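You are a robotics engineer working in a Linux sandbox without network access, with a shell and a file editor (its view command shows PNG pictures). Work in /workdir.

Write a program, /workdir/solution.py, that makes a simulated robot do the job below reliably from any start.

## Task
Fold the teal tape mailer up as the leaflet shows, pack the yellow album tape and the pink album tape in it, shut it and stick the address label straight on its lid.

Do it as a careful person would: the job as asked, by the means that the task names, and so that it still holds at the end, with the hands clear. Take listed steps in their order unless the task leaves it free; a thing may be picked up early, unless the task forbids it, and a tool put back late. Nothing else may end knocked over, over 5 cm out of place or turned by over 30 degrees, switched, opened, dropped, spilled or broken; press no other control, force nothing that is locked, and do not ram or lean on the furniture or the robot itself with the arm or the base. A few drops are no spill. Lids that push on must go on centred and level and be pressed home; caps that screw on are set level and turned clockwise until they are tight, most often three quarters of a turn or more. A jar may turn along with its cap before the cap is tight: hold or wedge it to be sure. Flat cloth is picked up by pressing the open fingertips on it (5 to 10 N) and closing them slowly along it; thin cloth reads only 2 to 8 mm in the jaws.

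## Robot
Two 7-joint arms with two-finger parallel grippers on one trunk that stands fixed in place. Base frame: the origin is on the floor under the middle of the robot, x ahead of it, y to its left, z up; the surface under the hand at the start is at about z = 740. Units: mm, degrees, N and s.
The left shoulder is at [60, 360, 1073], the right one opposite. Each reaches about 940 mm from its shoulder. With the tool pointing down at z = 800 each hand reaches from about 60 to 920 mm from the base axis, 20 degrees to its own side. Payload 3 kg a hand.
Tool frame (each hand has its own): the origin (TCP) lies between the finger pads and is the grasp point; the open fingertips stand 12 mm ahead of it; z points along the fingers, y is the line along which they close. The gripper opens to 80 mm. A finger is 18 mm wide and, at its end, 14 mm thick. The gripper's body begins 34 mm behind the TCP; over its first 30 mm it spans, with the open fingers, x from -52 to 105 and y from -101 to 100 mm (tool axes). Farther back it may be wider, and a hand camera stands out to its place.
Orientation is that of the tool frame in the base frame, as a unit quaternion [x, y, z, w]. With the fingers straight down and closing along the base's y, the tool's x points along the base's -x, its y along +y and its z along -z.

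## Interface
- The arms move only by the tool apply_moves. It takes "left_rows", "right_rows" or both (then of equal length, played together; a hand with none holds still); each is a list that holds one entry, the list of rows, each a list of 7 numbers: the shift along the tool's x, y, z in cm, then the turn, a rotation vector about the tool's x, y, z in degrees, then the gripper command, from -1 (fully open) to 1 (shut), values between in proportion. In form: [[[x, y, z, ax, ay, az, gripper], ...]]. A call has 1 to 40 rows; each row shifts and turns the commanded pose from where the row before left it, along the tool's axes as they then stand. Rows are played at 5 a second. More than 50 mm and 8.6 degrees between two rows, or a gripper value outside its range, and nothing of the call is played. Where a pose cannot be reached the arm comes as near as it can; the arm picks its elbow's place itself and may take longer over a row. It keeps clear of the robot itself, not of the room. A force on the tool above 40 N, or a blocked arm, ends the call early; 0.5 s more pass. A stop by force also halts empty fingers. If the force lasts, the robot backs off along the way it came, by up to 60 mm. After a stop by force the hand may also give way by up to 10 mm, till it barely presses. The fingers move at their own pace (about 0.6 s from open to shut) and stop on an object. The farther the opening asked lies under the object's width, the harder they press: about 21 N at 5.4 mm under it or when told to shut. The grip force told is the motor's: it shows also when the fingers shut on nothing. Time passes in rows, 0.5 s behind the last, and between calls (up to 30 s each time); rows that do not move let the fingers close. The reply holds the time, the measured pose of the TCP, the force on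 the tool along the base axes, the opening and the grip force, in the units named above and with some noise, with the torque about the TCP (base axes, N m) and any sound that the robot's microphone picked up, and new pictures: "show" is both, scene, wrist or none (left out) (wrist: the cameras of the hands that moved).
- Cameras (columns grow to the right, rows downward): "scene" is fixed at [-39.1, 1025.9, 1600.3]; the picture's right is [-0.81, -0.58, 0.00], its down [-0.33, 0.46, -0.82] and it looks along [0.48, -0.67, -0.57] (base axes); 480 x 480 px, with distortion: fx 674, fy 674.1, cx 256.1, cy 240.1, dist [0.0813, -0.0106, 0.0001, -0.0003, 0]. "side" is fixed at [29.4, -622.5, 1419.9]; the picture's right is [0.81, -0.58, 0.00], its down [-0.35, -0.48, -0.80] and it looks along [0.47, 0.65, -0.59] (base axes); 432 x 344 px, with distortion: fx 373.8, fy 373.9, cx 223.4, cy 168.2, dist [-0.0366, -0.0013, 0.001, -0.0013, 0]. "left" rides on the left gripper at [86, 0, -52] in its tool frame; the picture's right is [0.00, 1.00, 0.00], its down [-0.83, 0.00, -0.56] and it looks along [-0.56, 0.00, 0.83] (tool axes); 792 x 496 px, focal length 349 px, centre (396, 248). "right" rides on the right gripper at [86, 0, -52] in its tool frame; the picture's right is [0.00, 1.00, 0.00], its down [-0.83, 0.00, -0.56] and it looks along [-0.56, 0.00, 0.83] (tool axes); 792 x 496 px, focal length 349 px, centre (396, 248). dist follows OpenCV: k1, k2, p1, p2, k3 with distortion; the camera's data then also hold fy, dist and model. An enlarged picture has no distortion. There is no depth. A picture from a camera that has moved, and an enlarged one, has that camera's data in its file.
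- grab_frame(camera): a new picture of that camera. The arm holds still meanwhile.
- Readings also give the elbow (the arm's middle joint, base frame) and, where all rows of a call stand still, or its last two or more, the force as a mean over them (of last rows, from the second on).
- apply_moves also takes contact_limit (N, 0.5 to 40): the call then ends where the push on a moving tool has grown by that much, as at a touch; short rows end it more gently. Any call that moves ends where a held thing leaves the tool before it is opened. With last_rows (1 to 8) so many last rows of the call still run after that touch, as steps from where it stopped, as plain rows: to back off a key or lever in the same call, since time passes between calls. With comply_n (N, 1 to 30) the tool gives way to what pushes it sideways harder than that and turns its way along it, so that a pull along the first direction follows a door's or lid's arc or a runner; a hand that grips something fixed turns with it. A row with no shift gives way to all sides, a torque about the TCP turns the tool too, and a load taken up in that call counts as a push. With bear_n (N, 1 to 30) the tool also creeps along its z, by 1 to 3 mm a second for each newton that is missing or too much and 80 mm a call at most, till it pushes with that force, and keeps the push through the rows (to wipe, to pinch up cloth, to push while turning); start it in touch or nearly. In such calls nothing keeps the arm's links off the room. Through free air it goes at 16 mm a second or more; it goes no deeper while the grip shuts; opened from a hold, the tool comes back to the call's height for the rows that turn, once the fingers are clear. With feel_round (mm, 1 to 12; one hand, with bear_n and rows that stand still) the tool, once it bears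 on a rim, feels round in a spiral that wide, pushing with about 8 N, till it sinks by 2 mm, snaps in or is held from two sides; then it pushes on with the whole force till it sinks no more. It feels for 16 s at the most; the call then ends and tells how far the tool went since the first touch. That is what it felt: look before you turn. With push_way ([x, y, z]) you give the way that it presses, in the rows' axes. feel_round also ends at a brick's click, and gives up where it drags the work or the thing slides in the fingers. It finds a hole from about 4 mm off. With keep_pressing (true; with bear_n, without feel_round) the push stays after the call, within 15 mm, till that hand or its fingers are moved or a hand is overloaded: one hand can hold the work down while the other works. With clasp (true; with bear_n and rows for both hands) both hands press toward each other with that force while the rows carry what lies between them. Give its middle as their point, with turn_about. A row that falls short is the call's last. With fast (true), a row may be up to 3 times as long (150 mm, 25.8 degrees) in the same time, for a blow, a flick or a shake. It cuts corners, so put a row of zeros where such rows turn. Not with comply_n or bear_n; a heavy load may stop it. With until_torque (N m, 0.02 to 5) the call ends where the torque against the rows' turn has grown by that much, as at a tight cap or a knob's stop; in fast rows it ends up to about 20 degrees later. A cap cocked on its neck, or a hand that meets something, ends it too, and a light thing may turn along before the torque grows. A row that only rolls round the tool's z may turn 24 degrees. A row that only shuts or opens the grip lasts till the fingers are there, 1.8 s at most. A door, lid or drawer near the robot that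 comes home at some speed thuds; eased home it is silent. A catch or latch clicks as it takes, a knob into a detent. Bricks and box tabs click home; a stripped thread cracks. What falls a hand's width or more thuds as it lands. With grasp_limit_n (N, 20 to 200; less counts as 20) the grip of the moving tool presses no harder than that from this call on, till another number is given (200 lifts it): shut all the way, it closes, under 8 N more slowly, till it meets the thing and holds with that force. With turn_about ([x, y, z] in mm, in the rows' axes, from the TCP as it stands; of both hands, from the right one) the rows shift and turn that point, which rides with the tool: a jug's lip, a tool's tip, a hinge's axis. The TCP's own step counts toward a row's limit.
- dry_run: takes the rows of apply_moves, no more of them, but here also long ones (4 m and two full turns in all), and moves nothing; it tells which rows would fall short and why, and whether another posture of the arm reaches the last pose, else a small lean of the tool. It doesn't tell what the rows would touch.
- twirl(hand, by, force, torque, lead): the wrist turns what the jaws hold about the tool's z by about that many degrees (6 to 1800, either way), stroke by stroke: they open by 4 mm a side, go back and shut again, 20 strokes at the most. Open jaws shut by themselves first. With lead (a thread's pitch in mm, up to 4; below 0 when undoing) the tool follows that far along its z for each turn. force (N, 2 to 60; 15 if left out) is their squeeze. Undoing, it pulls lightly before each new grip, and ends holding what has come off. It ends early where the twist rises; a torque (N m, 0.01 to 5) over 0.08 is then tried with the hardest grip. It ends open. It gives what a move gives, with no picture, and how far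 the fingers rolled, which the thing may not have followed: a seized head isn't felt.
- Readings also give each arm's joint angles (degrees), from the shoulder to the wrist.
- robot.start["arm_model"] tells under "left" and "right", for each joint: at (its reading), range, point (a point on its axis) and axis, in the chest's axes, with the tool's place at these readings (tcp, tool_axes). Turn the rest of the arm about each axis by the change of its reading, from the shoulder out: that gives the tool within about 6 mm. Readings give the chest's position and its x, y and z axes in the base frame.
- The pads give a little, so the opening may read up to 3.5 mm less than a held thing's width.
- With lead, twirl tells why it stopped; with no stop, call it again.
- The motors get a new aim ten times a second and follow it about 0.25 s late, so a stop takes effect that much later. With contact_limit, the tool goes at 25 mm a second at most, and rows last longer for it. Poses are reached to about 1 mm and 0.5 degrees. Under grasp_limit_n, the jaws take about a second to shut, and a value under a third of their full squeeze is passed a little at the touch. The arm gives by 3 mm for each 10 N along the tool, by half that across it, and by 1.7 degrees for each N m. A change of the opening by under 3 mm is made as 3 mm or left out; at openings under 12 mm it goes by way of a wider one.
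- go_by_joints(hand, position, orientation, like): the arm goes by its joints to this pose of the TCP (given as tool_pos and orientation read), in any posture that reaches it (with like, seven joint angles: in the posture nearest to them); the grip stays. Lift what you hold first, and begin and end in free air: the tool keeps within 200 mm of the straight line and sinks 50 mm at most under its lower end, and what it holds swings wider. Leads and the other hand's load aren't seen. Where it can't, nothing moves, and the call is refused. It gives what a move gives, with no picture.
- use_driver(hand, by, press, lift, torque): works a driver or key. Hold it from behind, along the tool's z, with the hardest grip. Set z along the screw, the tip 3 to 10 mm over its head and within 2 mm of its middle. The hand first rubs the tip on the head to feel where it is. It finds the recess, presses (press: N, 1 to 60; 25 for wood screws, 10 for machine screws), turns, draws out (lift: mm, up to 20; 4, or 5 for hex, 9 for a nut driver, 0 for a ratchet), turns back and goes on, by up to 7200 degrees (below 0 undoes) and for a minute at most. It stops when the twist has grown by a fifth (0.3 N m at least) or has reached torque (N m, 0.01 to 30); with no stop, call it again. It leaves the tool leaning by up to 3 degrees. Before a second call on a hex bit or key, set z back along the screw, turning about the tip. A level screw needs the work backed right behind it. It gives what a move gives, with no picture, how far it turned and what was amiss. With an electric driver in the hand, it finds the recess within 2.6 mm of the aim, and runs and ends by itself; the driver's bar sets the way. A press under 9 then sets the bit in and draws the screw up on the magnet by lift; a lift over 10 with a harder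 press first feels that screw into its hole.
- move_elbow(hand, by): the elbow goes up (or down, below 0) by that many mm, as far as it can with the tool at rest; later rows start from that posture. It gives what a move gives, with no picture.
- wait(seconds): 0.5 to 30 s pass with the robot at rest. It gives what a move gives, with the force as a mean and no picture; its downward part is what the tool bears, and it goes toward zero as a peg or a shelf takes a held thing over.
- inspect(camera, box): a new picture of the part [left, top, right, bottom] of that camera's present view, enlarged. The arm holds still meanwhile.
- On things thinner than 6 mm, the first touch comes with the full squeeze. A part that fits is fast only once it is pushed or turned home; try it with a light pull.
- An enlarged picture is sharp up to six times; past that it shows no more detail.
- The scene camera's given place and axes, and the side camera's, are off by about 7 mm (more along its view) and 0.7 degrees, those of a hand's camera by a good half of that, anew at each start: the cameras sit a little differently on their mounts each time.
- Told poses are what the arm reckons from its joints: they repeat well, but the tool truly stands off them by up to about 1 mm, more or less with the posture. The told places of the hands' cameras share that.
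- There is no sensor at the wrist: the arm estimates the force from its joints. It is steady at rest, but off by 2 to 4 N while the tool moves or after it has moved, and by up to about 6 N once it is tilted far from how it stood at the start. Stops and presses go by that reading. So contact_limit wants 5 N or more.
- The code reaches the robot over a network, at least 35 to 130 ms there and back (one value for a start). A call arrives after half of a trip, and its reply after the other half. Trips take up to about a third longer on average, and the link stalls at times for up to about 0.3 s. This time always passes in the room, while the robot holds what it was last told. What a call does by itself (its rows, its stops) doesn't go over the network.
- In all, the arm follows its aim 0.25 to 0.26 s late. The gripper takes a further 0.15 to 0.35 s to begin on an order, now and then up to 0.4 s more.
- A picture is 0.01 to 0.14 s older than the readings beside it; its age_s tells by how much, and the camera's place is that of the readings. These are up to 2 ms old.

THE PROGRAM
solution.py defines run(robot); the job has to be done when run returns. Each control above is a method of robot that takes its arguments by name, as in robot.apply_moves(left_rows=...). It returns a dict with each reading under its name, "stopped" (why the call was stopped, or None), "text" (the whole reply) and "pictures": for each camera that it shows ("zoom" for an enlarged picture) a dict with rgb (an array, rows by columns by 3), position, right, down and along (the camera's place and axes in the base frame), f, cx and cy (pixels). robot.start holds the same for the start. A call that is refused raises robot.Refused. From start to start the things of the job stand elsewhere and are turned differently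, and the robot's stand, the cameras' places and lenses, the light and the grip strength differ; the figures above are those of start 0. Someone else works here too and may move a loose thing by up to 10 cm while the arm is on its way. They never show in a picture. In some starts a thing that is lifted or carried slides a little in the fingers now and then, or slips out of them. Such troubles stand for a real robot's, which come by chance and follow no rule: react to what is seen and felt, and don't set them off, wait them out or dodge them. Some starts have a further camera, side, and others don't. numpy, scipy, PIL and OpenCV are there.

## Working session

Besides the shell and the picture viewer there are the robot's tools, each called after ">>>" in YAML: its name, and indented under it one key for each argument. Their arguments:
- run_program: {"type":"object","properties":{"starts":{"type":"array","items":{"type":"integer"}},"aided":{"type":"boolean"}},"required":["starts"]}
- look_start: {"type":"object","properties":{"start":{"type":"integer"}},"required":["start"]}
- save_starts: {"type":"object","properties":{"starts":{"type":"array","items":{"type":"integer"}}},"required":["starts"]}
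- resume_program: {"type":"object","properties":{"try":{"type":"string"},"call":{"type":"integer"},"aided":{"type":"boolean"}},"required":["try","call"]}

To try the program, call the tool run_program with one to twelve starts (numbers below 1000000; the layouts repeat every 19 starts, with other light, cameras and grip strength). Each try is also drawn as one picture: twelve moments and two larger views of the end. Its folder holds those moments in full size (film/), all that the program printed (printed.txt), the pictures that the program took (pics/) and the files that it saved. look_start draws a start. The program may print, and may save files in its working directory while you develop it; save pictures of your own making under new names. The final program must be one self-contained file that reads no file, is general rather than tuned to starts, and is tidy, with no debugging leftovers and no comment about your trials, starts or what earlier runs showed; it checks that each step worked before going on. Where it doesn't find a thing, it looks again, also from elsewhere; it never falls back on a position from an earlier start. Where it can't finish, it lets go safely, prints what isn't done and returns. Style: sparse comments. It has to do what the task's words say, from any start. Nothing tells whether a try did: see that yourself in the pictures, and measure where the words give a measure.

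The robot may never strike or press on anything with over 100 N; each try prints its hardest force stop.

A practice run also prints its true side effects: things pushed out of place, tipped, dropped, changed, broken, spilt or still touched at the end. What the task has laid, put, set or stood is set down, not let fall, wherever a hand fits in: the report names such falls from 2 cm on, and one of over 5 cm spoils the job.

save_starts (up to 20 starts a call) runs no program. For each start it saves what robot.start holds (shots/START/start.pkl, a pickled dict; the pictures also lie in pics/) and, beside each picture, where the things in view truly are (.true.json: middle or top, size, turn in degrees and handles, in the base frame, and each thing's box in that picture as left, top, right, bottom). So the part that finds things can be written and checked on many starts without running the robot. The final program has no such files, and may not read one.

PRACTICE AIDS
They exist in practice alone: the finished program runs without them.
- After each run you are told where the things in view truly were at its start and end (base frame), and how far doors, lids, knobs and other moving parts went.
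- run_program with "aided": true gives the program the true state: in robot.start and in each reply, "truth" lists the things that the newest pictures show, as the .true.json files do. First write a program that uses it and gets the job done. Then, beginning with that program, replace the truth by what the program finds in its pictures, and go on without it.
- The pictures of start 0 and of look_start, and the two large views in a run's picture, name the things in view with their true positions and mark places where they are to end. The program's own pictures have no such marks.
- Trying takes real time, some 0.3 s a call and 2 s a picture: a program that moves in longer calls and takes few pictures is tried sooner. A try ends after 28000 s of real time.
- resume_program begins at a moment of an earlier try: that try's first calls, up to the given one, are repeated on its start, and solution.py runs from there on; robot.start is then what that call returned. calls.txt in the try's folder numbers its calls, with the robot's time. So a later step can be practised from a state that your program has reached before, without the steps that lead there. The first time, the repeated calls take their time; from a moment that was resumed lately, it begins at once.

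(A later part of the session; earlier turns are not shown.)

>>> run_program:
  starts: [20,21,22,23,24,25,26,27,28,29,30,31]
  aided: true

```text
start 20: the program ran to its end; ended at 15 s after 8 calls; force stops 0; side effects: none; picture: runs/070_start20/film.png
truly, at the start (base frame, mm): teal tape mailer middle [542.0, 109.0, 741.0], turned -102.0 degrees; yellow album tape middle [508.0, -342.0, 783.0], turned -42.0 degrees; teal tape mailer inside top [546.0, 108.0, 743.0], turned -102.0 degrees; pink album tape middle [555.0, -289.0, 783.0], turned -42.0 degrees; address label middle [562.0, 399.0, 815.0], turned -76.0 degrees; teal tape mailer left front ear middle [480.0, 234.0, 741.0], turned to -0.0 degrees (shut 90.0, open 0.0); teal tape mailer left wall top middle [573.0, 259.0, 741.0], turned to 0.0 degrees (shut 90.0, open 0.0); teal tape mailer left outer wall middle [566.0, 226.0, 741.0], turned to -0.0 degrees (shut 90.0, open 0.0); teal tape mailer left inner wall middle [579.0, 291.0, 741.0], turned to 0.0 degrees (shut 90.0, open 0.0); label feeder middle [599.0, 407.0, 777.0], turned -76.0 degrees; pickup leaflet middle [776.0, -320.0, 873.0], turned 90.0 degrees; tape holder middle [531.0, -316.0, 751.0], turned -42.0 degrees; teal tape mailer left back ear middle [648.0, 199.0, 741.0], turned to 0.0 degrees (shut 90.0, open 0.0); teal tape mailer front wall middle [457.0, 127.0, 741.0], turned to 0.0 degrees (shut 90.0, open 0.0); power tube middle [585.0, -457.0, 794.0], turned -90.0 degrees; preamp tube middle [520.0, -457.0, 780.0], turned -90.0 degrees
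truly, at the end (base frame, mm): teal tape mailer middle [542.0, 109.0, 741.0], turned -102.0 degrees; yellow album tape middle [508.0, -342.0, 783.0], turned -42.0 degrees; teal tape mailer inside top [546.0, 108.0, 743.0], turned -102.0 degrees; pink album tape middle [555.0, -289.0, 783.0], turned -42.0 degrees; address label middle [562.0, 399.0, 815.0], turned -76.0 degrees; teal tape mailer front wall middle [457.0, 127.0, 741.0], turned to 0.0 degrees (shut 90.0, open 0.0); teal tape mailer right inner wall middle [504.0, -73.0, 741.0], turned to 0.0 degrees (shut 90.0, open 0.0); teal tape mailer left front ear middle [480.0, 234.0, 741.0], turned to -0.0 degrees (shut 90.0, open 0.0); teal tape mailer right wall top middle [511.0, -41.0, 741.0], turned to 0.0 degrees (shut 90.0, open 0.0); teal tape mailer right front ear middle [436.0, 19.0, 741.0], turned to -0.0 degrees (shut 90.0, open 0.0); teal tape mailer left outer wall middle [566.0, 226.0, 741.0], turned to -0.0 degrees (shut 90.0, open 0.0); teal tape mailer right outer wall middle [518.0, -7.0, 741.0], turned to -0.0 degrees (shut 90.0, open 0.0); teal tape mailer left wall top middle [573.0, 259.0, 741.0], turned to 0.0 degrees (shut 90.0, open 0.0); teal tape mailer back wall middle [627.0, 91.0, 741.0], turned to -0.0 degrees (shut 90.0, open 0.0); tape holder middle [531.0, -316.0, 751.0], turned -42.0 degrees; teal tape mailer right back ear middle [604.0, -16.0, 741.0], turned to 0.0 degrees (shut 90.0, open 0.0)
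truly, parts that move: teal tape mailer left front ear turns from 90 (shut) to 0 (open) degrees: -0 at the start, -0 to -0 on the way, -0 at the end; teal tape mailer left wall top turns from 90 (shut) to 0 (open) degrees: 0 at the start, 0 to 0 on the way, 0 at the end; teal tape mailer left outer wall turns from 90 (shut) to 0 (open) degrees: -0 at the start, -0 to -0 on the way, -0 at the end; teal tape mailer left inner wall turns from 90 (shut) to 0 (open) degrees: 0 at the start, 0 to 0 on the way, 0 at the end; teal tape mailer left back ear turns from 90 (shut) to 0 (open) degrees: 0 at the start, 0 to 0 on the way, 0 at the end; teal tape mailer front wall turns from 90 (shut) to 0 (open) degrees: 0 at the start, 0 to 0 on the way, 0 at the end; teal tape mailer right inner wall turns from 90 (shut) to 0 (open) degrees: 0 at the start, 0 to 0 on the way, 0 at the end; teal tape mailer right front ear turns from 90 (shut) to 0 (open) degrees: -0 at the start, -0 to -0 on the way, -0 at the end
p1 1.6 [[10, -19, 8, 137, 9, 80, 14], [10, -19, 8, 138, 9, 80, 15]]
p2 15.0 [[-56, 81, 112, 130, -69, 100, -33], [-55, 83, 112, 130, -70, 102, -32]]

start 21: the program ran to its end; ended at 13 s after 8 calls; force stops 0; side effects: none; picture: runs/070_start21/film.png
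truly, at the start (base frame, mm): teal tape mailer middle [467.0, -25.0, 741.0], turned -100.0 degrees; yellow album tape middle [525.0, -407.0, 783.0], turned 100.0 degrees; teal tape mailer inside top [471.0, -25.0, 743.0], turned -100.0 degrees; pink album tape middle [456.0, -419.0, 783.0], turned 100.0 degrees; address label middle [462.0, 330.0, 815.0], turned -60.0 degrees; teal tape mailer left inner wall middle [498.0, 159.0, 741.0], turned to 0.0 degrees (shut 90.0, open 0.0); teal tape mailer left back ear middle [570.0, 69.0, 741.0], turned to 0.0 degrees (shut 90.0, open 0.0); teal tape mailer left wall top middle [493.0, 126.0, 741.0], turned to 0.0 degrees (shut 90.0, open 0.0); teal tape mailer left outer wall middle [487.0, 93.0, 741.0], turned to -0.0 degrees (shut 90.0, open 0.0); teal tape mailer left lid wing middle [654.0, 44.0, 741.0], turned to 0.0 degrees (shut 90.0, open 0.0); mailer leaflet middle [711.0, 331.0, 873.0], turned -90.0 degrees; label feeder middle [495.0, 349.0, 777.0], turned -60.0 degrees; teal tape mailer left front ear middle [401.0, 98.0, 741.0], turned to -0.0 degrees (shut 90.0, open 0.0); teal tape mailer back wall middle [553.0, -39.0, 741.0], turned to -0.0 degrees (shut 90.0, open 0.0); teal tape mailer lid middle [637.0, -54.0, 741.0], turned to -0.0 degrees (shut 90.0, open 0.0); tape holder middle [490.0, -413.0, 751.0], turned 100.0 degrees
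truly, at the end (base frame, mm): teal tape mailer middle [467.0, -25.0, 741.0], turned -100.0 degrees; yellow album tape middle [525.0, -407.0, 783.0], turned 100.0 degrees; teal tape mailer inside top [471.0, -25.0, 743.0], turned -100.0 degrees; pink album tape middle [456.0, -419.0, 783.0], turned 100.0 degrees; address label middle [462.0, 330.0, 815.0], turned -60.0 degrees; teal tape mailer right outer wall middle [446.0, -142.0, 741.0], turned to -0.0 degrees (shut 90.0, open 0.0); teal tape mailer left wall top middle [493.0, 126.0, 741.0], turned to 0.0 degrees (shut 90.0, open 0.0); teal tape mailer left inner wall middle [498.0, 159.0, 741.0], turned to 0.0 degrees (shut 90.0, open 0.0); teal tape mailer right wall top middle [441.0, -175.0, 741.0], turned to 0.0 degrees (shut 90.0, open 0.0); teal tape mailer left outer wall middle [487.0, 93.0, 741.0], turned to -0.0 degrees (shut 90.0, open 0.0); teal tape mailer right back ear middle [532.0, -148.0, 741.0], turned to 0.0 degrees (shut 90.0, open 0.0); teal tape mailer right inner wall middle [435.0, -208.0, 741.0], turned to 0.0 degrees (shut 90.0, open 0.0); teal tape mailer left front ear middle [401.0, 98.0, 741.0], turned to -0.0 degrees (shut 90.0, open 0.0); teal tape mailer right front ear middle [364.0, -118.0, 741.0], turned to -0.0 degrees (shut 90.0, open 0.0); teal tape mailer left back ear middle [570.0, 69.0, 741.0], turned to 0.0 degrees (shut 90.0, open 0.0); teal tape mailer back wall middle [553.0, -39.0, 741.0], turned to -0.0 degrees (shut 90.0, open 0.0)
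truly, parts that move: teal tape mailer left inner wall turns from 90 (shut) to 0 (open) degrees: 0 at the start, 0 to 0 on the way, 0 at the end; teal tape mailer left back ear turns from 90 (shut) to 0 (open) degrees: 0 at the start, 0 to 0 on the way, 0 at the end; teal tape mailer left wall top turns from 90 (shut) to 0 (open) degrees: 0 at the start, 0 to 0 on the way, 0 at the end; teal tape mailer left outer wall turns from 90 (shut) to 0 (open) degrees: -0 at the start, -0 to -0 on the way, -0 at the end; teal tape mailer left lid wing turns from 90 (shut) to 0 (open) degrees: 0 at the start, 0 to 0 on the way, 0 at the end; teal tape mailer left front ear turns from 90 (shut) to 0 (open) degrees: -0 at the start, -0 to -0 on the way, -0 at the end; teal tape mailer back wall turns from 90 (shut) to 0 (open) degrees: -0 at the start, -0 to -0 on the way, -0 at the end; teal tape mailer lid turns from 90 (shut) to 0 (open) degrees: -0 at the start, -0 to -0 on the way, -0 at the end
p1 1.6 [[16, -19, 3, 138, 7, 80, 16], [6, -19, 12, 137, 9, 80, 14]]
p2 13.3 [[-56, 82, 112, 130, -69, 101, -33], [-56, 82, 112, 130, -69, 101, -33]]

start 22: the program ran to its end; ended at 15 s after 8 calls; force stops 0; side effects: none; picture: runs/070_start22/film.png
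truly, at the start (base frame, mm): teal tape mailer middle [420.0, -22.0, 741.0], turned -91.0 degrees; yellow album tape middle [397.0, -316.0, 783.0], turned -99.0 degrees; teal tape mailer inside top [424.0, -22.0, 743.0], turned -91.0 degrees; pink album tape middle [466.0, -327.0, 783.0], turned -99.0 degrees; address label middle [374.0, 387.0, 815.0], turned -125.0 degrees; mailer leaflet middle [650.0, 381.0, 873.0], turned -89.0 degrees; teal tape mailer right inner wall middle [417.0, -209.0, 741.0], turned to 0.0 degrees (shut 90.0, open 0.0); tape holder middle [431.0, -321.0, 751.0], turned -99.0 degrees; teal tape mailer right wall top middle [418.0, -175.0, 741.0], turned to 0.0 degrees (shut 90.0, open 0.0); teal tape mailer right outer wall middle [419.0, -141.0, 741.0], turned to -0.0 degrees (shut 90.0, open 0.0); teal tape mailer right back ear middle [504.0, -134.0, 741.0], turned to 0.0 degrees (shut 90.0, open 0.0); teal tape mailer right lid wing middle [592.0, -125.0, 741.0], turned to 0.0 degrees (shut 90.0, open 0.0); teal tape mailer right front ear middle [333.0, -131.0, 741.0], turned to -0.0 degrees (shut 90.0, open 0.0); pickup leaflet middle [676.0, -370.0, 873.0], turned 90.0 degrees; teal tape mailer left lid wing middle [595.0, 74.0, 741.0], turned to 0.0 degrees (shut 90.0, open 0.0); teal tape mailer left back ear middle [508.0, 86.0, 741.0], turned to 0.0 degrees (shut 90.0, open 0.0)
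truly, at the end (base frame, mm): teal tape mailer middle [420.0, -22.0, 741.0], turned -91.0 degrees; yellow album tape middle [397.0, -316.0, 783.0], turned -99.0 degrees; teal tape mailer inside top [424.0, -22.0, 743.0], turned -91.0 degrees; pink album tape middle [466.0, -327.0, 783.0], turned -99.0 degrees; address label middle [374.0, 387.0, 815.0], turned -125.0 degrees; teal tape mailer right back ear middle [504.0, -134.0, 741.0], turned to 0.0 degrees (shut 90.0, open 0.0); teal tape mailer left wall top middle [423.0, 130.0, 741.0], turned to 0.0 degrees (shut 90.0, open 0.0); teal tape mailer left inner wall middle [423.0, 164.0, 741.0], turned to 0.0 degrees (shut 90.0, open 0.0); teal tape mailer right outer wall middle [419.0, -141.0, 741.0], turned to -0.0 degrees (shut 90.0, open 0.0); teal tape mailer left outer wall middle [422.0, 97.0, 741.0], turned to -0.0 degrees (shut 90.0, open 0.0); teal tape mailer left back ear middle [508.0, 86.0, 741.0], turned to 0.0 degrees (shut 90.0, open 0.0); teal tape mailer right wall top middle [418.0, -175.0, 741.0], turned to 0.0 degrees (shut 90.0, open 0.0); teal tape mailer right inner wall middle [417.0, -209.0, 741.0], turned to 0.0 degrees (shut 90.0, open 0.0); teal tape mailer back wall middle [508.0, -24.0, 741.0], turned to -0.0 degrees (shut 90.0, open 0.0); teal tape mailer right lid wing middle [592.0, -125.0, 741.0], turned to 0.0 degrees (shut 90.0, open 0.0); teal tape mailer right front ear middle [333.0, -131.0, 741.0], turned to -0.0 degrees (shut 90.0, open 0.0)
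truly, parts that move: teal tape mailer right inner wall turns from 90 (shut) to 0 (open) degrees: 0 at the start, 0 to 0 on the way, 0 at the end; teal tape mailer right wall top turns from 90 (shut) to 0 (open) degrees: 0 at the start, 0 to 0 on the way, 0 at the end; teal tape mailer right outer wall turns from 90 (shut) to 0 (open) degrees: -0 at the start, -0 to -0 on the way, -0 at the end; teal tape mailer right back ear turns from 90 (shut) to 0 (open) degrees: 0 at the start, 0 to 0 on the way, 0 at the end; teal tape mailer right lid wing turns from 90 (shut) to 0 (open) degrees: 0 at the start, 0 to 0 on the way, 0 at the end; teal tape mailer right front ear turns from 90 (shut) to 0 (open) degrees: -0 at the start, -0 to -0 on the way, -0 at the end; teal tape mailer left lid wing turns from 90 (shut) to 0 (open) degrees: 0 at the start, 0 to 0 on the way, 0 at the end; teal tape mailer left back ear turns from 90 (shut) to 0 (open) degrees: 0 at the start, 0 to 0 on the way, 0 at the end
p1 1.7 [[12, -19, 6, 137, 8, 80, 15], [11, -18, 7, 137, 8, 80, 15]]
p2 14.4 [[-55, 83, 112, 130, -70, 102, -32], [-56, 82, 112, 130, -70, 100, -33]]

start 23: the program ran to its end; ended at 15 s after 8 calls; force stops 0; side effects: none; picture: runs/070_start23/film.png
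truly, at the start (base frame, mm): teal tape mailer middle [496.0, -76.0, 741.0], turned -85.0 degrees; yellow album tape middle [464.0, -345.0, 783.0], turned 172.0 degrees; teal tape mailer inside top [500.0, -75.0, 743.0], turned -85.0 degrees; pink album tape middle [454.0, -415.0, 783.0], turned 172.0 degrees; address label middle [415.0, 279.0, 815.0], turned -87.0 degrees; pickup leaflet middle [726.0, -420.0, 873.0], turned 90.0 degrees; power tube middle [535.0, -557.0, 794.0], turned -90.0 degrees; mailer leaflet middle [713.0, 335.0, 873.0], turned -86.0 degrees; teal tape mailer left back ear middle [572.0, 41.0, 741.0], turned to 0.0 degrees (shut 90.0, open 0.0); teal tape mailer left lid wing middle [660.0, 38.0, 741.0], turned to 0.0 degrees (shut 90.0, open 0.0); teal tape mailer left inner wall middle [480.0, 110.0, 741.0], turned to 0.0 degrees (shut 90.0, open 0.0); tape holder middle [459.0, -380.0, 751.0], turned 172.0 degrees; preamp tube middle [470.0, -557.0, 780.0], turned -90.0 degrees; teal tape mailer left wall top middle [483.0, 77.0, 741.0], turned to 0.0 degrees (shut 90.0, open 0.0); label feeder middle [453.0, 281.0, 777.0], turned -87.0 degrees; teal tape mailer left outer wall middle [486.0, 43.0, 741.0], turned to -0.0 degrees (shut 90.0, open 0.0)
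truly, at the end (base frame, mm): teal tape mailer middle [496.0, -76.0, 741.0], turned -85.0 degrees; yellow album tape middle [464.0, -345.0, 783.0], turned 172.0 degrees; teal tape mailer inside top [500.0, -75.0, 743.0], turned -85.0 degrees; pink album tape middle [454.0, -415.0, 783.0], turned 172.0 degrees; address label middle [415.0, 279.0, 815.0], turned -87.0 degrees; label feeder middle [453.0, 281.0, 777.0], turned -87.0 degrees; teal tape mailer left inner wall middle [480.0, 110.0, 741.0], turned to 0.0 degrees (shut 90.0, open 0.0); teal tape mailer right outer wall middle [505.0, -194.0, 741.0], turned to -0.0 degrees (shut 90.0, open 0.0); teal tape mailer left wall top middle [483.0, 77.0, 741.0], turned to 0.0 degrees (shut 90.0, open 0.0); teal tape mailer right front ear middle [419.0, -192.0, 741.0], turned to -0.0 degrees (shut 90.0, open 0.0); teal tape mailer front wall middle [409.0, -83.0, 741.0], turned to 0.0 degrees (shut 90.0, open 0.0); teal tape mailer right wall top middle [508.0, -228.0, 741.0], turned to 0.0 degrees (shut 90.0, open 0.0); teal tape mailer left outer wall middle [486.0, 43.0, 741.0], turned to -0.0 degrees (shut 90.0, open 0.0); teal tape mailer right back ear middle [590.0, -178.0, 741.0], turned to 0.0 degrees (shut 90.0, open 0.0); teal tape mailer right inner wall middle [511.0, -261.0, 741.0], turned to 0.0 degrees (shut 90.0, open 0.0); teal tape mailer back wall middle [582.0, -69.0, 741.0], turned to -0.0 degrees (shut 90.0, open 0.0)
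truly, parts that move: teal tape mailer left back ear turns from 90 (shut) to 0 (open) degrees: 0 at the start, 0 to 0 on the way, 0 at the end; teal tape mailer left lid wing turns from 90 (shut) to 0 (open) degrees: 0 at the start, 0 to 0 on the way, 0 at the end; teal tape mailer left inner wall turns from 90 (shut) to 0 (open) degrees: 0 at the start, 0 to 0 on the way, 0 at the end; teal tape mailer left wall top turns from 90 (shut) to 0 (open) degrees: 0 at the start, 0 to 0 on the way, 0 at the end; teal tape mailer left outer wall turns from 90 (shut) to 0 (open) degrees: -0 at the start, -0 to -0 on the way, -0 at the end; teal tape mailer right front ear turns from 90 (shut) to 0 (open) degrees: -0 at the start, -0 to -0 on the way, -0 at the end; teal tape mailer right wall top turns from 90 (shut) to 0 (open) degrees: 0 at the start, 0 to 0 on the way, 0 at the end; teal tape mailer right outer wall turns from 90 (shut) to 0 (open) degrees: -0 at the start, -0 to -0 on the way, -0 at the end
p1 1.8 [[15, -19, 4, 138, 8, 80, 16], [5, -19, 13, 138, 10, 80, 14]]
p2 14.9 [[-56, 82, 112, 130, -70, 101, -33], [-56, 81, 111, 130, -69, 100, -33]]

start 24: the program ran to its end; ended at 15 s after 8 calls; force stops 0; side effects: none; picture: runs/070_start24/film.png
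truly, at the start (base frame, mm): teal tape mailer middle [368.0, 63.0, 741.0], turned -91.0 degrees; yellow album tape middle [434.0, -268.0, 783.0], turned 147.0 degrees; teal tape mailer inside top [372.0, 63.0, 743.0], turned -91.0 degrees; pink album tape middle [395.0, -326.0, 783.0], turned 147.0 degrees; address label middle [355.0, 348.0, 815.0], turned -74.0 degrees; pickup leaflet middle [676.0, -320.0, 873.0], turned 90.0 degrees; teal tape mailer left back ear middle [457.0, 171.0, 741.0], turned to 0.0 degrees (shut 90.0, open 0.0); label feeder middle [392.0, 358.0, 777.0], turned -74.0 degrees; teal tape mailer left inner wall middle [373.0, 249.0, 741.0], turned to 0.0 degrees (shut 90.0, open 0.0); teal tape mailer left wall top middle [372.0, 216.0, 741.0], turned to 0.0 degrees (shut 90.0, open 0.0); teal tape mailer left lid wing middle [544.0, 158.0, 741.0], turned to 0.0 degrees (shut 90.0, open 0.0); teal tape mailer left outer wall middle [371.0, 182.0, 741.0], turned to -0.0 degrees (shut 90.0, open 0.0); mailer leaflet middle [633.0, 435.0, 873.0], turned -90.0 degrees; teal tape mailer back wall middle [455.0, 61.0, 741.0], turned to -0.0 degrees (shut 90.0, open 0.0); teal tape mailer lid middle [541.0, 59.0, 741.0], turned to -0.0 degrees (shut 90.0, open 0.0); teal tape mailer left front ear middle [285.0, 175.0, 741.0], turned to -0.0 degrees (shut 90.0, open 0.0)
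truly, at the end (base frame, mm): teal tape mailer middle [368.0, 63.0, 741.0], turned -91.0 degrees; yellow album tape middle [434.0, -268.0, 783.0], turned 147.0 degrees; teal tape mailer inside top [372.0, 63.0, 743.0], turned -91.0 degrees; pink album tape middle [395.0, -326.0, 783.0], turned 147.0 degrees; address label middle [355.0, 348.0, 815.0], turned -74.0 degrees; teal tape mailer left back ear middle [457.0, 171.0, 741.0], turned to 0.0 degrees (shut 90.0, open 0.0); teal tape mailer left lid wing middle [544.0, 158.0, 741.0], turned to 0.0 degrees (shut 90.0, open 0.0); teal tape mailer back wall middle [455.0, 61.0, 741.0], turned to -0.0 degrees (shut 90.0, open 0.0); teal tape mailer right back ear middle [451.0, -49.0, 741.0], turned to 0.0 degrees (shut 90.0, open 0.0); teal tape mailer left outer wall middle [371.0, 182.0, 741.0], turned to -0.0 degrees (shut 90.0, open 0.0); teal tape mailer lid middle [541.0, 59.0, 741.0], turned to -0.0 degrees (shut 90.0, open 0.0); teal tape mailer right inner wall middle [364.0, -123.0, 741.0], turned to 0.0 degrees (shut 90.0, open 0.0); teal tape mailer right wall top middle [365.0, -90.0, 741.0], turned to 0.0 degrees (shut 90.0, open 0.0); teal tape mailer right lid wing middle [539.0, -41.0, 741.0], turned to 0.0 degrees (shut 90.0, open 0.0); teal tape mailer left wall top middle [372.0, 216.0, 741.0], turned to 0.0 degrees (shut 90.0, open 0.0); teal tape mailer right outer wall middle [366.0, -56.0, 741.0], turned to -0.0 degrees (shut 90.0, open 0.0)
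truly, parts that move: teal tape mailer left back ear turns from 90 (shut) to 0 (open) degrees: 0 at the start, 0 to 0 on the way, 0 at the end; teal tape mailer left inner wall turns from 90 (shut) to 0 (open) degrees: 0 at the start, 0 to 0 on the way, 0 at the end; teal tape mailer left wall top turns from 90 (shut) to 0 (open) degrees: 0 at the start, 0 to 0 on the way, 0 at the end; teal tape mailer left lid wing turns from 90 (shut) to 0 (open) degrees: 0 at the start, 0 to 0 on the way, 0 at the end; teal tape mailer left outer wall turns from 90 (shut) to 0 (open) degrees: -0 at the start, -0 to -0 on the way, -0 at the end; teal tape mailer back wall turns from 90 (shut) to 0 (open) degrees: -0 at the start, -0 to -0 on the way, -0 at the end; teal tape mailer lid turns from 90 (shut) to 0 (open) degrees: -0 at the start, -0 to -0 on the way, -0 at the end; teal tape mailer left front ear turns from 90 (shut) to 0 (open) degrees: -0 at the start, -0 to -0 on the way, -0 at the end
p1 1.4 [[12, -18, 6, 137, 8, 80, 15], [11, -19, 7, 138, 8, 80, 15]]
p2 14.3 [[-56, 82, 112, 130, -70, 102, -32], [-56, 82, 112, 130, -70, 101, -32]]

start 25: the program ran to its end; ended at 14 s after 8 calls; force stops 0; side effects: none; picture: runs/070_start25/film.png
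truly, at the start (base frame, mm): teal tape mailer middle [533.0, 39.0, 741.0], turned -119.0 degrees; yellow album tape middle [592.0, -276.0, 783.0], turned 160.0 degrees; teal tape mailer inside top [536.0, 37.0, 743.0], turned -119.0 degrees; pink album tape middle [568.0, -341.0, 783.0], turned 160.0 degrees; address label middle [482.0, 345.0, 815.0], turned -93.0 degrees; tape holder middle [580.0, -308.0, 751.0], turned 160.0 degrees; teal tape mailer right inner wall middle [442.0, -124.0, 741.0], turned to 0.0 degrees (shut 90.0, open 0.0); teal tape mailer right back ear middle [554.0, -99.0, 741.0], turned to 0.0 degrees (shut 90.0, open 0.0); teal tape mailer right lid wing middle [635.0, -133.0, 741.0], turned to 0.0 degrees (shut 90.0, open 0.0); teal tape mailer right wall top middle [458.0, -95.0, 741.0], turned to 0.0 degrees (shut 90.0, open 0.0); teal tape mailer right outer wall middle [475.0, -65.0, 741.0], turned to -0.0 degrees (shut 90.0, open 0.0); power tube middle [585.0, -507.0, 794.0], turned -90.0 degrees; label feeder middle [520.0, 343.0, 777.0], turned -93.0 degrees; preamp tube middle [520.0, -507.0, 780.0], turned -90.0 degrees; pickup leaflet middle [776.0, -370.0, 873.0], turned 90.0 degrees; teal tape mailer left front ear middle [512.0, 176.0, 741.0], turned to -0.0 degrees (shut 90.0, open 0.0)
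truly, at the end (base frame, mm): teal tape mailer middle [533.0, 39.0, 741.0], turned -119.0 degrees; yellow album tape middle [592.0, -276.0, 783.0], turned 160.0 degrees; teal tape mailer inside top [536.0, 37.0, 743.0], turned -119.0 degrees; pink album tape middle [568.0, -341.0, 783.0], turned 160.0 degrees; address label middle [482.0, 345.0, 815.0], turned -93.0 degrees; teal tape mailer right inner wall middle [442.0, -124.0, 741.0], turned to 0.0 degrees (shut 90.0, open 0.0); teal tape mailer left front ear middle [512.0, 176.0, 741.0], turned to -0.0 degrees (shut 90.0, open 0.0); teal tape mailer right wall top middle [458.0, -95.0, 741.0], turned to 0.0 degrees (shut 90.0, open 0.0); teal tape mailer front wall middle [457.0, 81.0, 741.0], turned to 0.0 degrees (shut 90.0, open 0.0); teal tape mailer right outer wall middle [475.0, -65.0, 741.0], turned to -0.0 degrees (shut 90.0, open 0.0); teal tape mailer right back ear middle [554.0, -99.0, 741.0], turned to 0.0 degrees (shut 90.0, open 0.0); teal tape mailer left outer wall middle [591.0, 142.0, 741.0], turned to -0.0 degrees (shut 90.0, open 0.0); teal tape mailer left wall top middle [607.0, 172.0, 741.0], turned to 0.0 degrees (shut 90.0, open 0.0); teal tape mailer right front ear middle [404.0, -16.0, 741.0], turned to -0.0 degrees (shut 90.0, open 0.0); label feeder middle [520.0, 343.0, 777.0], turned -93.0 degrees; teal tape mailer left inner wall middle [624.0, 201.0, 741.0], turned to 0.0 degrees (shut 90.0, open 0.0)
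truly, parts that move: teal tape mailer right inner wall turns from 90 (shut) to 0 (open) degrees: 0 at the start, 0 to 0 on the way, 0 at the end; teal tape mailer right back ear turns from 90 (shut) to 0 (open) degrees: 0 at the start, 0 to 0 on the way, 0 at the end; teal tape mailer right lid wing turns from 90 (shut) to 0 (open) degrees: 0 at the start, 0 to 0 on the way, 0 at the end; teal tape mailer right wall top turns from 90 (shut) to 0 (open) degrees: 0 at the start, 0 to 0 on the way, 0 at the end; teal tape mailer right outer wall turns from 90 (shut) to 0 (open) degrees: -0 at the start, -0 to -0 on the way, -0 at the end; teal tape mailer left front ear turns from 90 (shut) to 0 (open) degrees: -0 at the start, -0 to -0 on the way, -0 at the end; teal tape mailer front wall turns from 90 (shut) to 0 (open) degrees: 0 at the start, 0 to 0 on the way, 0 at the end; teal tape mailer left outer wall turns from 90 (shut) to 0 (open) degrees: -0 at the start, -0 to -0 on the way, -0 at the end
p1 1.4 [[12, -18, 7, 137, 8, 80, 15], [12, -19, 7, 138, 8, 80, 15]]
p2 13.7 [[-55, 83, 112, 130, -71, 102, -32], [-55, 83, 112, 130, -70, 102, -32]]

start 26: the program ran to its end; ended at 15 s after 8 calls; force stops 0; side effects: none; picture: runs/070_start26/film.png
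truly, at the start (base frame, mm): teal tape mailer middle [540.0, -81.0, 741.0], turned -89.0 degrees; yellow album tape middle [592.0, -388.0, 783.0], turned 167.0 degrees; teal tape mailer inside top [544.0, -81.0, 743.0], turned -89.0 degrees; pink album tape middle [576.0, -456.0, 783.0], turned 167.0 degrees; address label middle [498.0, 280.0, 815.0], turned -104.0 degrees; teal tape mailer right inner wall middle [544.0, -267.0, 741.0], turned to 0.0 degrees (shut 90.0, open 0.0); teal tape mailer right front ear middle [457.0, -193.0, 741.0], turned to -0.0 degrees (shut 90.0, open 0.0); mailer leaflet middle [797.0, 268.0, 873.0], turned -86.0 degrees; teal tape mailer right wall top middle [543.0, -234.0, 741.0], turned to 0.0 degrees (shut 90.0, open 0.0); label feeder middle [535.0, 271.0, 777.0], turned -104.0 degrees; teal tape mailer right outer wall middle [543.0, -200.0, 741.0], turned to -0.0 degrees (shut 90.0, open 0.0); teal tape mailer left inner wall middle [536.0, 105.0, 741.0], turned to 0.0 degrees (shut 90.0, open 0.0); tape holder middle [584.0, -422.0, 751.0], turned 167.0 degrees; teal tape mailer left wall top middle [537.0, 72.0, 741.0], turned to 0.0 degrees (shut 90.0, open 0.0); teal tape mailer left back ear middle [623.0, 31.0, 741.0], turned to 0.0 degrees (shut 90.0, open 0.0); teal tape mailer right back ear middle [628.0, -189.0, 741.0], turned to 0.0 degrees (shut 90.0, open 0.0)
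truly, at the end (base frame, mm): teal tape mailer middle [540.0, -81.0, 741.0], turned -89.0 degrees; yellow album tape middle [592.0, -388.0, 783.0], turned 167.0 degrees; teal tape mailer inside top [544.0, -81.0, 743.0], turned -89.0 degrees; pink album tape middle [576.0, -456.0, 783.0], turned 167.0 degrees; address label middle [498.0, 280.0, 815.0], turned -104.0 degrees; label feeder middle [535.0, 271.0, 777.0], turned -104.0 degrees; teal tape mailer right front ear middle [457.0, -193.0, 741.0], turned to -0.0 degrees (shut 90.0, open 0.0); teal tape mailer front wall middle [453.0, -83.0, 741.0], turned to 0.0 degrees (shut 90.0, open 0.0); teal tape mailer left inner wall middle [536.0, 105.0, 741.0], turned to 0.0 degrees (shut 90.0, open 0.0); teal tape mailer right outer wall middle [543.0, -200.0, 741.0], turned to -0.0 degrees (shut 90.0, open 0.0); teal tape mailer left wall top middle [537.0, 72.0, 741.0], turned to 0.0 degrees (shut 90.0, open 0.0); teal tape mailer left front ear middle [452.0, 27.0, 741.0], turned to -0.0 degrees (shut 90.0, open 0.0); teal tape mailer right wall top middle [543.0, -234.0, 741.0], turned to 0.0 degrees (shut 90.0, open 0.0); teal tape mailer left outer wall middle [537.0, 38.0, 741.0], turned to -0.0 degrees (shut 90.0, open 0.0); teal tape mailer right inner wall middle [544.0, -267.0, 741.0], turned to 0.0 degrees (shut 90.0, open 0.0); teal tape mailer right back ear middle [628.0, -189.0, 741.0], turned to 0.0 degrees (shut 90.0, open 0.0)
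truly, parts that move: teal tape mailer right inner wall turns from 90 (shut) to 0 (open) degrees: 0 at the start, 0 to 0 on the way, 0 at the end; teal tape mailer right front ear turns from 90 (shut) to 0 (open) degrees: -0 at the start, -0 to -0 on the way, -0 at the end; teal tape mailer right wall top turns from 90 (shut) to 0 (open) degrees: 0 at the start, 0 to 0 on the way, 0 at the end; teal tape mailer right outer wall turns from 90 (shut) to 0 (open) degrees: -0 at the start, -0 to -0 on the way, -0 at the end; teal tape mailer left inner wall turns from 90 (shut) to 0 (open) degrees: 0 at the start, 0 to 0 on the way, 0 at the end; teal tape mailer left wall top turns from 90 (shut) to 0 (open) degrees: 0 at the start, 0 to 0 on the way, 0 at the end; teal tape mailer left back ear turns from 90 (shut) to 0 (open) degrees: 0 at the start, 0 to 0 on the way, 0 at the end; teal tape mailer right back ear turns from 90 (shut) to 0 (open) degrees: 0 at the start, 0 to 0 on the way, 0 at the end
p1 1.8 [[12, -19, 7, 138, 8, 80, 15], [10, -19, 8, 138, 9, 80, 15]]
p2 14.7 [[-56, 81, 112, 130, -69, 100, -33], [-56, 80, 111, 130, -69, 100, -33]]

start 27: the program ran to its end; ended at 14 s after 8 calls; force stops 0; side effects: none; picture: runs/070_start27/film.png
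truly, at the start (base frame, mm): teal tape mailer middle [416.0, -14.0, 741.0], turned -74.0 degrees; yellow album tape middle [494.0, -341.0, 783.0], turned 144.0 degrees; teal tape mailer inside top [420.0, -12.0, 743.0], turned -74.0 degrees; pink album tape middle [452.0, -398.0, 783.0], turned 144.0 degrees; address label middle [394.0, 393.0, 815.0], turned -93.0 degrees; teal tape mailer right inner wall middle [466.0, -193.0, 741.0], turned to 0.0 degrees (shut 90.0, open 0.0); tape holder middle [473.0, -369.0, 751.0], turned 144.0 degrees; teal tape mailer right wall top middle [457.0, -161.0, 741.0], turned to 0.0 degrees (shut 90.0, open 0.0); teal tape mailer right outer wall middle [448.0, -128.0, 741.0], turned to -0.0 degrees (shut 90.0, open 0.0); pickup leaflet middle [726.0, -370.0, 873.0], turned 90.0 degrees; teal tape mailer right back ear middle [528.0, -96.0, 741.0], turned to 0.0 degrees (shut 90.0, open 0.0); power tube middle [535.0, -507.0, 794.0], turned -90.0 degrees; teal tape mailer right front ear middle [363.0, -143.0, 741.0], turned to -0.0 degrees (shut 90.0, open 0.0); preamp tube middle [470.0, -507.0, 780.0], turned -90.0 degrees; teal tape mailer right lid wing middle [609.0, -62.0, 741.0], turned to 0.0 degrees (shut 90.0, open 0.0); teal tape mailer left lid wing middle [555.0, 129.0, 741.0], turned to 0.0 degrees (shut 90.0, open 0.0)
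truly, at the end (base frame, mm): teal tape mailer middle [416.0, -14.0, 741.0], turned -74.0 degrees; yellow album tape middle [494.0, -341.0, 783.0], turned 144.0 degrees; teal tape mailer inside top [420.0, -12.0, 743.0], turned -74.0 degrees; pink album tape middle [452.0, -398.0, 783.0], turned 144.0 degrees; address label middle [394.0, 393.0, 815.0], turned -93.0 degrees; teal tape mailer right wall top middle [457.0, -161.0, 741.0], turned to 0.0 degrees (shut 90.0, open 0.0); teal tape mailer right outer wall middle [448.0, -128.0, 741.0], turned to -0.0 degrees (shut 90.0, open 0.0); teal tape mailer left back ear middle [468.0, 115.0, 741.0], turned to 0.0 degrees (shut 90.0, open 0.0); teal tape mailer right inner wall middle [466.0, -193.0, 741.0], turned to 0.0 degrees (shut 90.0, open 0.0); teal tape mailer right back ear middle [528.0, -96.0, 741.0], turned to 0.0 degrees (shut 90.0, open 0.0); teal tape mailer left lid wing middle [555.0, 129.0, 741.0], turned to 0.0 degrees (shut 90.0, open 0.0); teal tape mailer left outer wall middle [384.0, 101.0, 741.0], turned to -0.0 degrees (shut 90.0, open 0.0); teal tape mailer left wall top middle [374.0, 134.0, 741.0], turned to 0.0 degrees (shut 90.0, open 0.0); teal tape mailer right front ear middle [363.0, -143.0, 741.0], turned to -0.0 degrees (shut 90.0, open 0.0); teal tape mailer left inner wall middle [365.0, 166.0, 741.0], turned to 0.0 degrees (shut 90.0, open 0.0); teal tape mailer back wall middle [500.0, 10.0, 741.0], turned to -0.0 degrees (shut 90.0, open 0.0)
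truly, parts that move: teal tape mailer right inner wall turns from 90 (shut) to 0 (open) degrees: 0 at the start, 0 to 0 on the way, 0 at the end; teal tape mailer right wall top turns from 90 (shut) to 0 (open) degrees: 0 at the start, 0 to 0 on the way, 0 at the end; teal tape mailer right outer wall turns from 90 (shut) to 0 (open) degrees: -0 at the start, -0 to -0 on the way, -0 at the end; teal tape mailer right back ear turns from 90 (shut) to 0 (open) degrees: 0 at the start, 0 to 0 on the way, 0 at the end; teal tape mailer right front ear turns from 90 (shut) to 0 (open) degrees: -0 at the start, -0 to -0 on the way, -0 at the end; teal tape mailer right lid wing turns from 90 (shut) to 0 (open) degrees: 0 at the start, 0 to 0 on the way, 0 at the end; teal tape mailer left lid wing turns from 90 (shut) to 0 (open) degrees: 0 at the start, 0 to 0 on the way, 0 at the end; teal tape mailer left inner wall turns from 90 (shut) to 0 (open) degrees: 0 at the start, 0 to 0 on the way, 0 at the end
p1 1.6 [[17, -18, 2, 137, 7, 80, 16], [10, -18, 8, 137, 8, 80, 15]]
p2 14.2 [[-56, 83, 112, 130, -70, 102, -32], [-57, 80, 111, 130, -69, 100, -33]]

start 28: the program ran to its end; ended at 14 s after 8 calls; force stops 0; side effects: none; picture: runs/070_start28/film.png
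truly, at the start (base frame, mm): teal tape mailer middle [352.0, -17.0, 741.0], turned -101.0 degrees; yellow album tape middle [461.0, -409.0, 783.0], turned 2.0 degrees; teal tape mailer inside top [355.0, -18.0, 743.0], turned -101.0 degrees; pink album tape middle [458.0, -339.0, 783.0], turned 2.0 degrees; address label middle [395.0, 273.0, 815.0], turned -90.0 degrees; tape holder middle [460.0, -374.0, 751.0], turned 2.0 degrees; power tube middle [485.0, -557.0, 794.0], turned -90.0 degrees; pickup leaflet middle [676.0, -420.0, 873.0], turned 90.0 degrees; preamp tube middle [420.0, -557.0, 780.0], turned -90.0 degrees; teal tape mailer left outer wall middle [375.0, 99.0, 741.0], turned to -0.0 degrees (shut 90.0, open 0.0); teal tape mailer left back ear middle [457.0, 74.0, 741.0], turned to 0.0 degrees (shut 90.0, open 0.0); rectifier tube middle [485.0, -615.0, 788.0], turned -90.0 degrees; teal tape mailer left wall top middle [382.0, 133.0, 741.0], turned to 0.0 degrees (shut 90.0, open 0.0); preamp tube middle [420.0, -615.0, 780.0], turned -90.0 degrees; teal tape mailer right inner wall middle [315.0, -200.0, 741.0], turned to 0.0 degrees (shut 90.0, open 0.0); teal tape mailer back wall middle [437.0, -34.0, 741.0], turned to -0.0 degrees (shut 90.0, open 0.0)
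truly, at the end (base frame, mm): teal tape mailer middle [352.0, -17.0, 741.0], turned -101.0 degrees; yellow album tape middle [461.0, -409.0, 783.0], turned 2.0 degrees; teal tape mailer inside top [355.0, -18.0, 743.0], turned -101.0 degrees; pink album tape middle [458.0, -339.0, 783.0], turned 2.0 degrees; address label middle [395.0, 273.0, 815.0], turned -90.0 degrees; label feeder middle [433.0, 273.0, 777.0], turned -90.0 degrees; teal tape mailer right lid wing middle [502.0, -149.0, 741.0], turned to 0.0 degrees (shut 90.0, open 0.0); teal tape mailer right back ear middle [414.0, -142.0, 741.0], turned to 0.0 degrees (shut 90.0, open 0.0); teal tape mailer left back ear middle [457.0, 74.0, 741.0], turned to 0.0 degrees (shut 90.0, open 0.0); teal tape mailer left inner wall middle [388.0, 165.0, 741.0], turned to 0.0 degrees (shut 90.0, open 0.0); teal tape mailer left wall top middle [382.0, 133.0, 741.0], turned to 0.0 degrees (shut 90.0, open 0.0); teal tape mailer lid middle [521.0, -51.0, 741.0], turned to -0.0 degrees (shut 90.0, open 0.0); teal tape mailer left outer wall middle [375.0, 99.0, 741.0], turned to -0.0 degrees (shut 90.0, open 0.0); teal tape mailer back wall middle [437.0, -34.0, 741.0], turned to -0.0 degrees (shut 90.0, open 0.0); teal tape mailer left lid wing middle [541.0, 46.0, 741.0], turned to 0.0 degrees (shut 90.0, open 0.0); mailer leaflet middle [635.0, 331.0, 873.0], turned -84.0 degrees
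truly, parts that move: teal tape mailer left outer wall turns from 90 (shut) to 0 (open) degrees: -0 at the start, -0 to -0 on the way, -0 at the end; teal tape mailer left back ear turns from 90 (shut) to 0 (open) degrees: 0 at the start, 0 to 0 on the way, 0 at the end; teal tape mailer left wall top turns from 90 (shut) to 0 (open) degrees: 0 at the start, 0 to 0 on the way, 0 at the end; teal tape mailer right inner wall turns from 90 (shut) to 0 (open) degrees: 0 at the start, 0 to 0 on the way, 0 at the end; teal tape mailer back wall turns from 90 (shut) to 0 (open) degrees: -0 at the start, -0 to -0 on the way, -0 at the end; teal tape mailer left inner wall turns from 90 (shut) to 0 (open) degrees: 0 at the start, 0 to 0 on the way, 0 at the end; teal tape mailer right back ear turns from 90 (shut) to 0 (open) degrees: 0 at the start, 0 to 0 on the way, 0 at the end; teal tape mailer right wall top turns from 90 (shut) to 0 (open) degrees: 0 at the start, 0 to 0 on the way, 0 at the end
p1 1.4 [[25, -19, -5, 138, 5, 80, 18], [8, -19, 10, 137, 9, 80, 14]]
p2 14.3 [[-56, 83, 112, 130, -70, 102, -32], [-56, 81, 111, 130, -69, 100, -33]]

start 29: the program ran to its end; ended at 16 s after 8 calls; force stops 0; side effects: none; picture: runs/070_start29/film.png
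truly, at the start (base frame, mm): teal tape mailer middle [535.0, -75.0, 741.0], turned -73.0 degrees; yellow album tape middle [633.0, -379.0, 783.0], turned 94.0 degrees; teal tape mailer inside top [539.0, -74.0, 743.0], turned -73.0 degrees; pink album tape middle [563.0, -385.0, 783.0], turned 94.0 degrees; address label middle [546.0, 353.0, 815.0], turned -122.0 degrees; teal tape mailer right front ear middle [485.0, -205.0, 741.0], turned to -0.0 degrees (shut 90.0, open 0.0); teal tape mailer right inner wall middle [589.0, -254.0, 741.0], turned to 0.0 degrees (shut 90.0, open 0.0); tape holder middle [598.0, -382.0, 751.0], turned 94.0 degrees; mailer leaflet middle [808.0, 342.0, 873.0], turned -90.0 degrees; teal tape mailer right wall top middle [580.0, -222.0, 741.0], turned to 0.0 degrees (shut 90.0, open 0.0); teal tape mailer right outer wall middle [570.0, -189.0, 741.0], turned to -0.0 degrees (shut 90.0, open 0.0); label feeder middle [578.0, 333.0, 777.0], turned -122.0 degrees; teal tape mailer left lid wing middle [672.0, 70.0, 741.0], turned to 0.0 degrees (shut 90.0, open 0.0); teal tape mailer left back ear middle [586.0, 55.0, 741.0], turned to 0.0 degrees (shut 90.0, open 0.0); teal tape mailer front wall middle [452.0, -100.0, 741.0], turned to 0.0 degrees (shut 90.0, open 0.0); preamp tube middle [570.0, -557.0, 780.0], turned -90.0 degrees
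truly, at the end (base frame, mm): teal tape mailer middle [535.0, -75.0, 741.0], turned -73.0 degrees; yellow album tape middle [633.0, -379.0, 783.0], turned 94.0 degrees; teal tape mailer inside top [539.0, -74.0, 743.0], turned -73.0 degrees; pink album tape middle [563.0, -385.0, 783.0], turned 94.0 degrees; address label middle [546.0, 353.0, 815.0], turned -122.0 degrees; teal tape mailer left inner wall middle [482.0, 103.0, 741.0], turned to 0.0 degrees (shut 90.0, open 0.0); teal tape mailer front wall middle [452.0, -100.0, 741.0], turned to 0.0 degrees (shut 90.0, open 0.0); teal tape mailer right front ear middle [485.0, -205.0, 741.0], turned to -0.0 degrees (shut 90.0, open 0.0); teal tape mailer left wall top middle [491.0, 71.0, 741.0], turned to 0.0 degrees (shut 90.0, open 0.0); teal tape mailer left outer wall middle [501.0, 39.0, 741.0], turned to -0.0 degrees (shut 90.0, open 0.0); teal tape mailer right outer wall middle [570.0, -189.0, 741.0], turned to -0.0 degrees (shut 90.0, open 0.0); teal tape mailer right wall top middle [580.0, -222.0, 741.0], turned to 0.0 degrees (shut 90.0, open 0.0); teal tape mailer left front ear middle [422.0, 5.0, 741.0], turned to -0.0 degrees (shut 90.0, open 0.0); teal tape mailer left back ear middle [586.0, 55.0, 741.0], turned to 0.0 degrees (shut 90.0, open 0.0); teal tape mailer right inner wall middle [589.0, -254.0, 741.0], turned to 0.0 degrees (shut 90.0, open 0.0); label feeder middle [578.0, 333.0, 777.0], turned -122.0 degrees
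truly, parts that move: teal tape mailer right front ear turns from 90 (shut) to 0 (open) degrees: -0 at the start, -0 to -0 on the way, -0 at the end; teal tape mailer right inner wall turns from 90 (shut) to 0 (open) degrees: 0 at the start, 0 to 0 on the way, 0 at the end; teal tape mailer right wall top turns from 90 (shut) to 0 (open) degrees: 0 at the start, 0 to 0 on the way, 0 at the end; teal tape mailer right outer wall turns from 90 (shut) to 0 (open) degrees: -0 at the start, -0 to -0 on the way, -0 at the end; teal tape mailer left lid wing turns from 90 (shut) to 0 (open) degrees: 0 at the start, 0 to 0 on the way, 0 at the end; teal tape mailer left back ear turns from 90 (shut) to 0 (open) degrees: 0 at the start, 0 to 0 on the way, 0 at the end; teal tape mailer front wall turns from 90 (shut) to 0 (open) degrees: 0 at the start, 0 to 0 on the way, 0 at the end; teal tape mailer left inner wall turns from 90 (shut) to 0 (open) degrees: 0 at the start, 0 to 0 on the way, 0 at the end
p1 2.0 [[12, -19, 6, 138, 8, 80, 15], [8, -18, 10, 137, 9, 81, 14]]
p2 15.3 [[-56, 83, 112, 130, -70, 102, -32], [-56, 81, 112, 130, -69, 100, -33]]

start 30: the program ran to its end; ended at 15 s after 8 calls; force stops 0; side effects: none; picture: runs/070_start30/film.png
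truly, at the start (base frame, mm): teal tape mailer middle [433.0, 53.0, 741.0], turned -90.0 degrees; yellow album tape middle [542.0, -268.0, 783.0], turned 139.0 degrees; teal tape mailer inside top [437.0, 53.0, 743.0], turned -90.0 degrees; pink album tape middle [496.0, -321.0, 783.0], turned 139.0 degrees; address label middle [489.0, 433.0, 815.0], turned -112.0 degrees; teal tape mailer left lid wing middle [607.0, 152.0, 741.0], turned to 0.0 degrees (shut 90.0, open 0.0); teal tape mailer left back ear middle [519.0, 162.0, 741.0], turned to 0.0 degrees (shut 90.0, open 0.0); label feeder middle [524.0, 418.0, 777.0], turned -112.0 degrees; mailer leaflet middle [726.0, 430.0, 873.0], turned -91.0 degrees; teal tape mailer left inner wall middle [434.0, 239.0, 741.0], turned to 0.0 degrees (shut 90.0, open 0.0); teal tape mailer left wall top middle [434.0, 206.0, 741.0], turned to 0.0 degrees (shut 90.0, open 0.0); tape holder middle [519.0, -294.0, 751.0], turned 139.0 degrees; teal tape mailer left outer wall middle [434.0, 172.0, 741.0], turned to -0.0 degrees (shut 90.0, open 0.0); teal tape mailer right inner wall middle [433.0, -133.0, 741.0], turned to 0.0 degrees (shut 90.0, open 0.0); pickup leaflet middle [726.0, -320.0, 873.0], turned 90.0 degrees; teal tape mailer lid middle [606.0, 52.0, 741.0], turned to -0.0 degrees (shut 90.0, open 0.0)
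truly, at the end (base frame, mm): teal tape mailer middle [433.0, 53.0, 741.0], turned -90.0 degrees; yellow album tape middle [542.0, -268.0, 783.0], turned 139.0 degrees; teal tape mailer inside top [437.0, 53.0, 743.0], turned -90.0 degrees; pink album tape middle [496.0, -321.0, 783.0], turned 139.0 degrees; address label middle [489.0, 433.0, 815.0], turned -112.0 degrees; teal tape mailer right inner wall middle [433.0, -133.0, 741.0], turned to 0.0 degrees (shut 90.0, open 0.0); teal tape mailer left outer wall middle [434.0, 172.0, 741.0], turned to -0.0 degrees (shut 90.0, open 0.0); teal tape mailer right wall top middle [433.0, -100.0, 741.0], turned to 0.0 degrees (shut 90.0, open 0.0); teal tape mailer left back ear middle [519.0, 162.0, 741.0], turned to 0.0 degrees (shut 90.0, open 0.0); teal tape mailer left wall top middle [434.0, 206.0, 741.0], turned to 0.0 degrees (shut 90.0, open 0.0); teal tape mailer right outer wall middle [433.0, -66.0, 741.0], turned to -0.0 degrees (shut 90.0, open 0.0); teal tape mailer right back ear middle [519.0, -57.0, 741.0], turned to 0.0 degrees (shut 90.0, open 0.0); teal tape mailer back wall middle [520.0, 53.0, 741.0], turned to -0.0 degrees (shut 90.0, open 0.0); teal tape mailer left inner wall middle [434.0, 239.0, 741.0], turned to 0.0 degrees (shut 90.0, open 0.0); teal tape mailer left front ear middle [348.0, 163.0, 741.0], turned to -0.0 degrees (shut 90.0, open 0.0); teal tape mailer left lid wing middle [607.0, 152.0, 741.0], turned to 0.0 degrees (shut 90.0, open 0.0)
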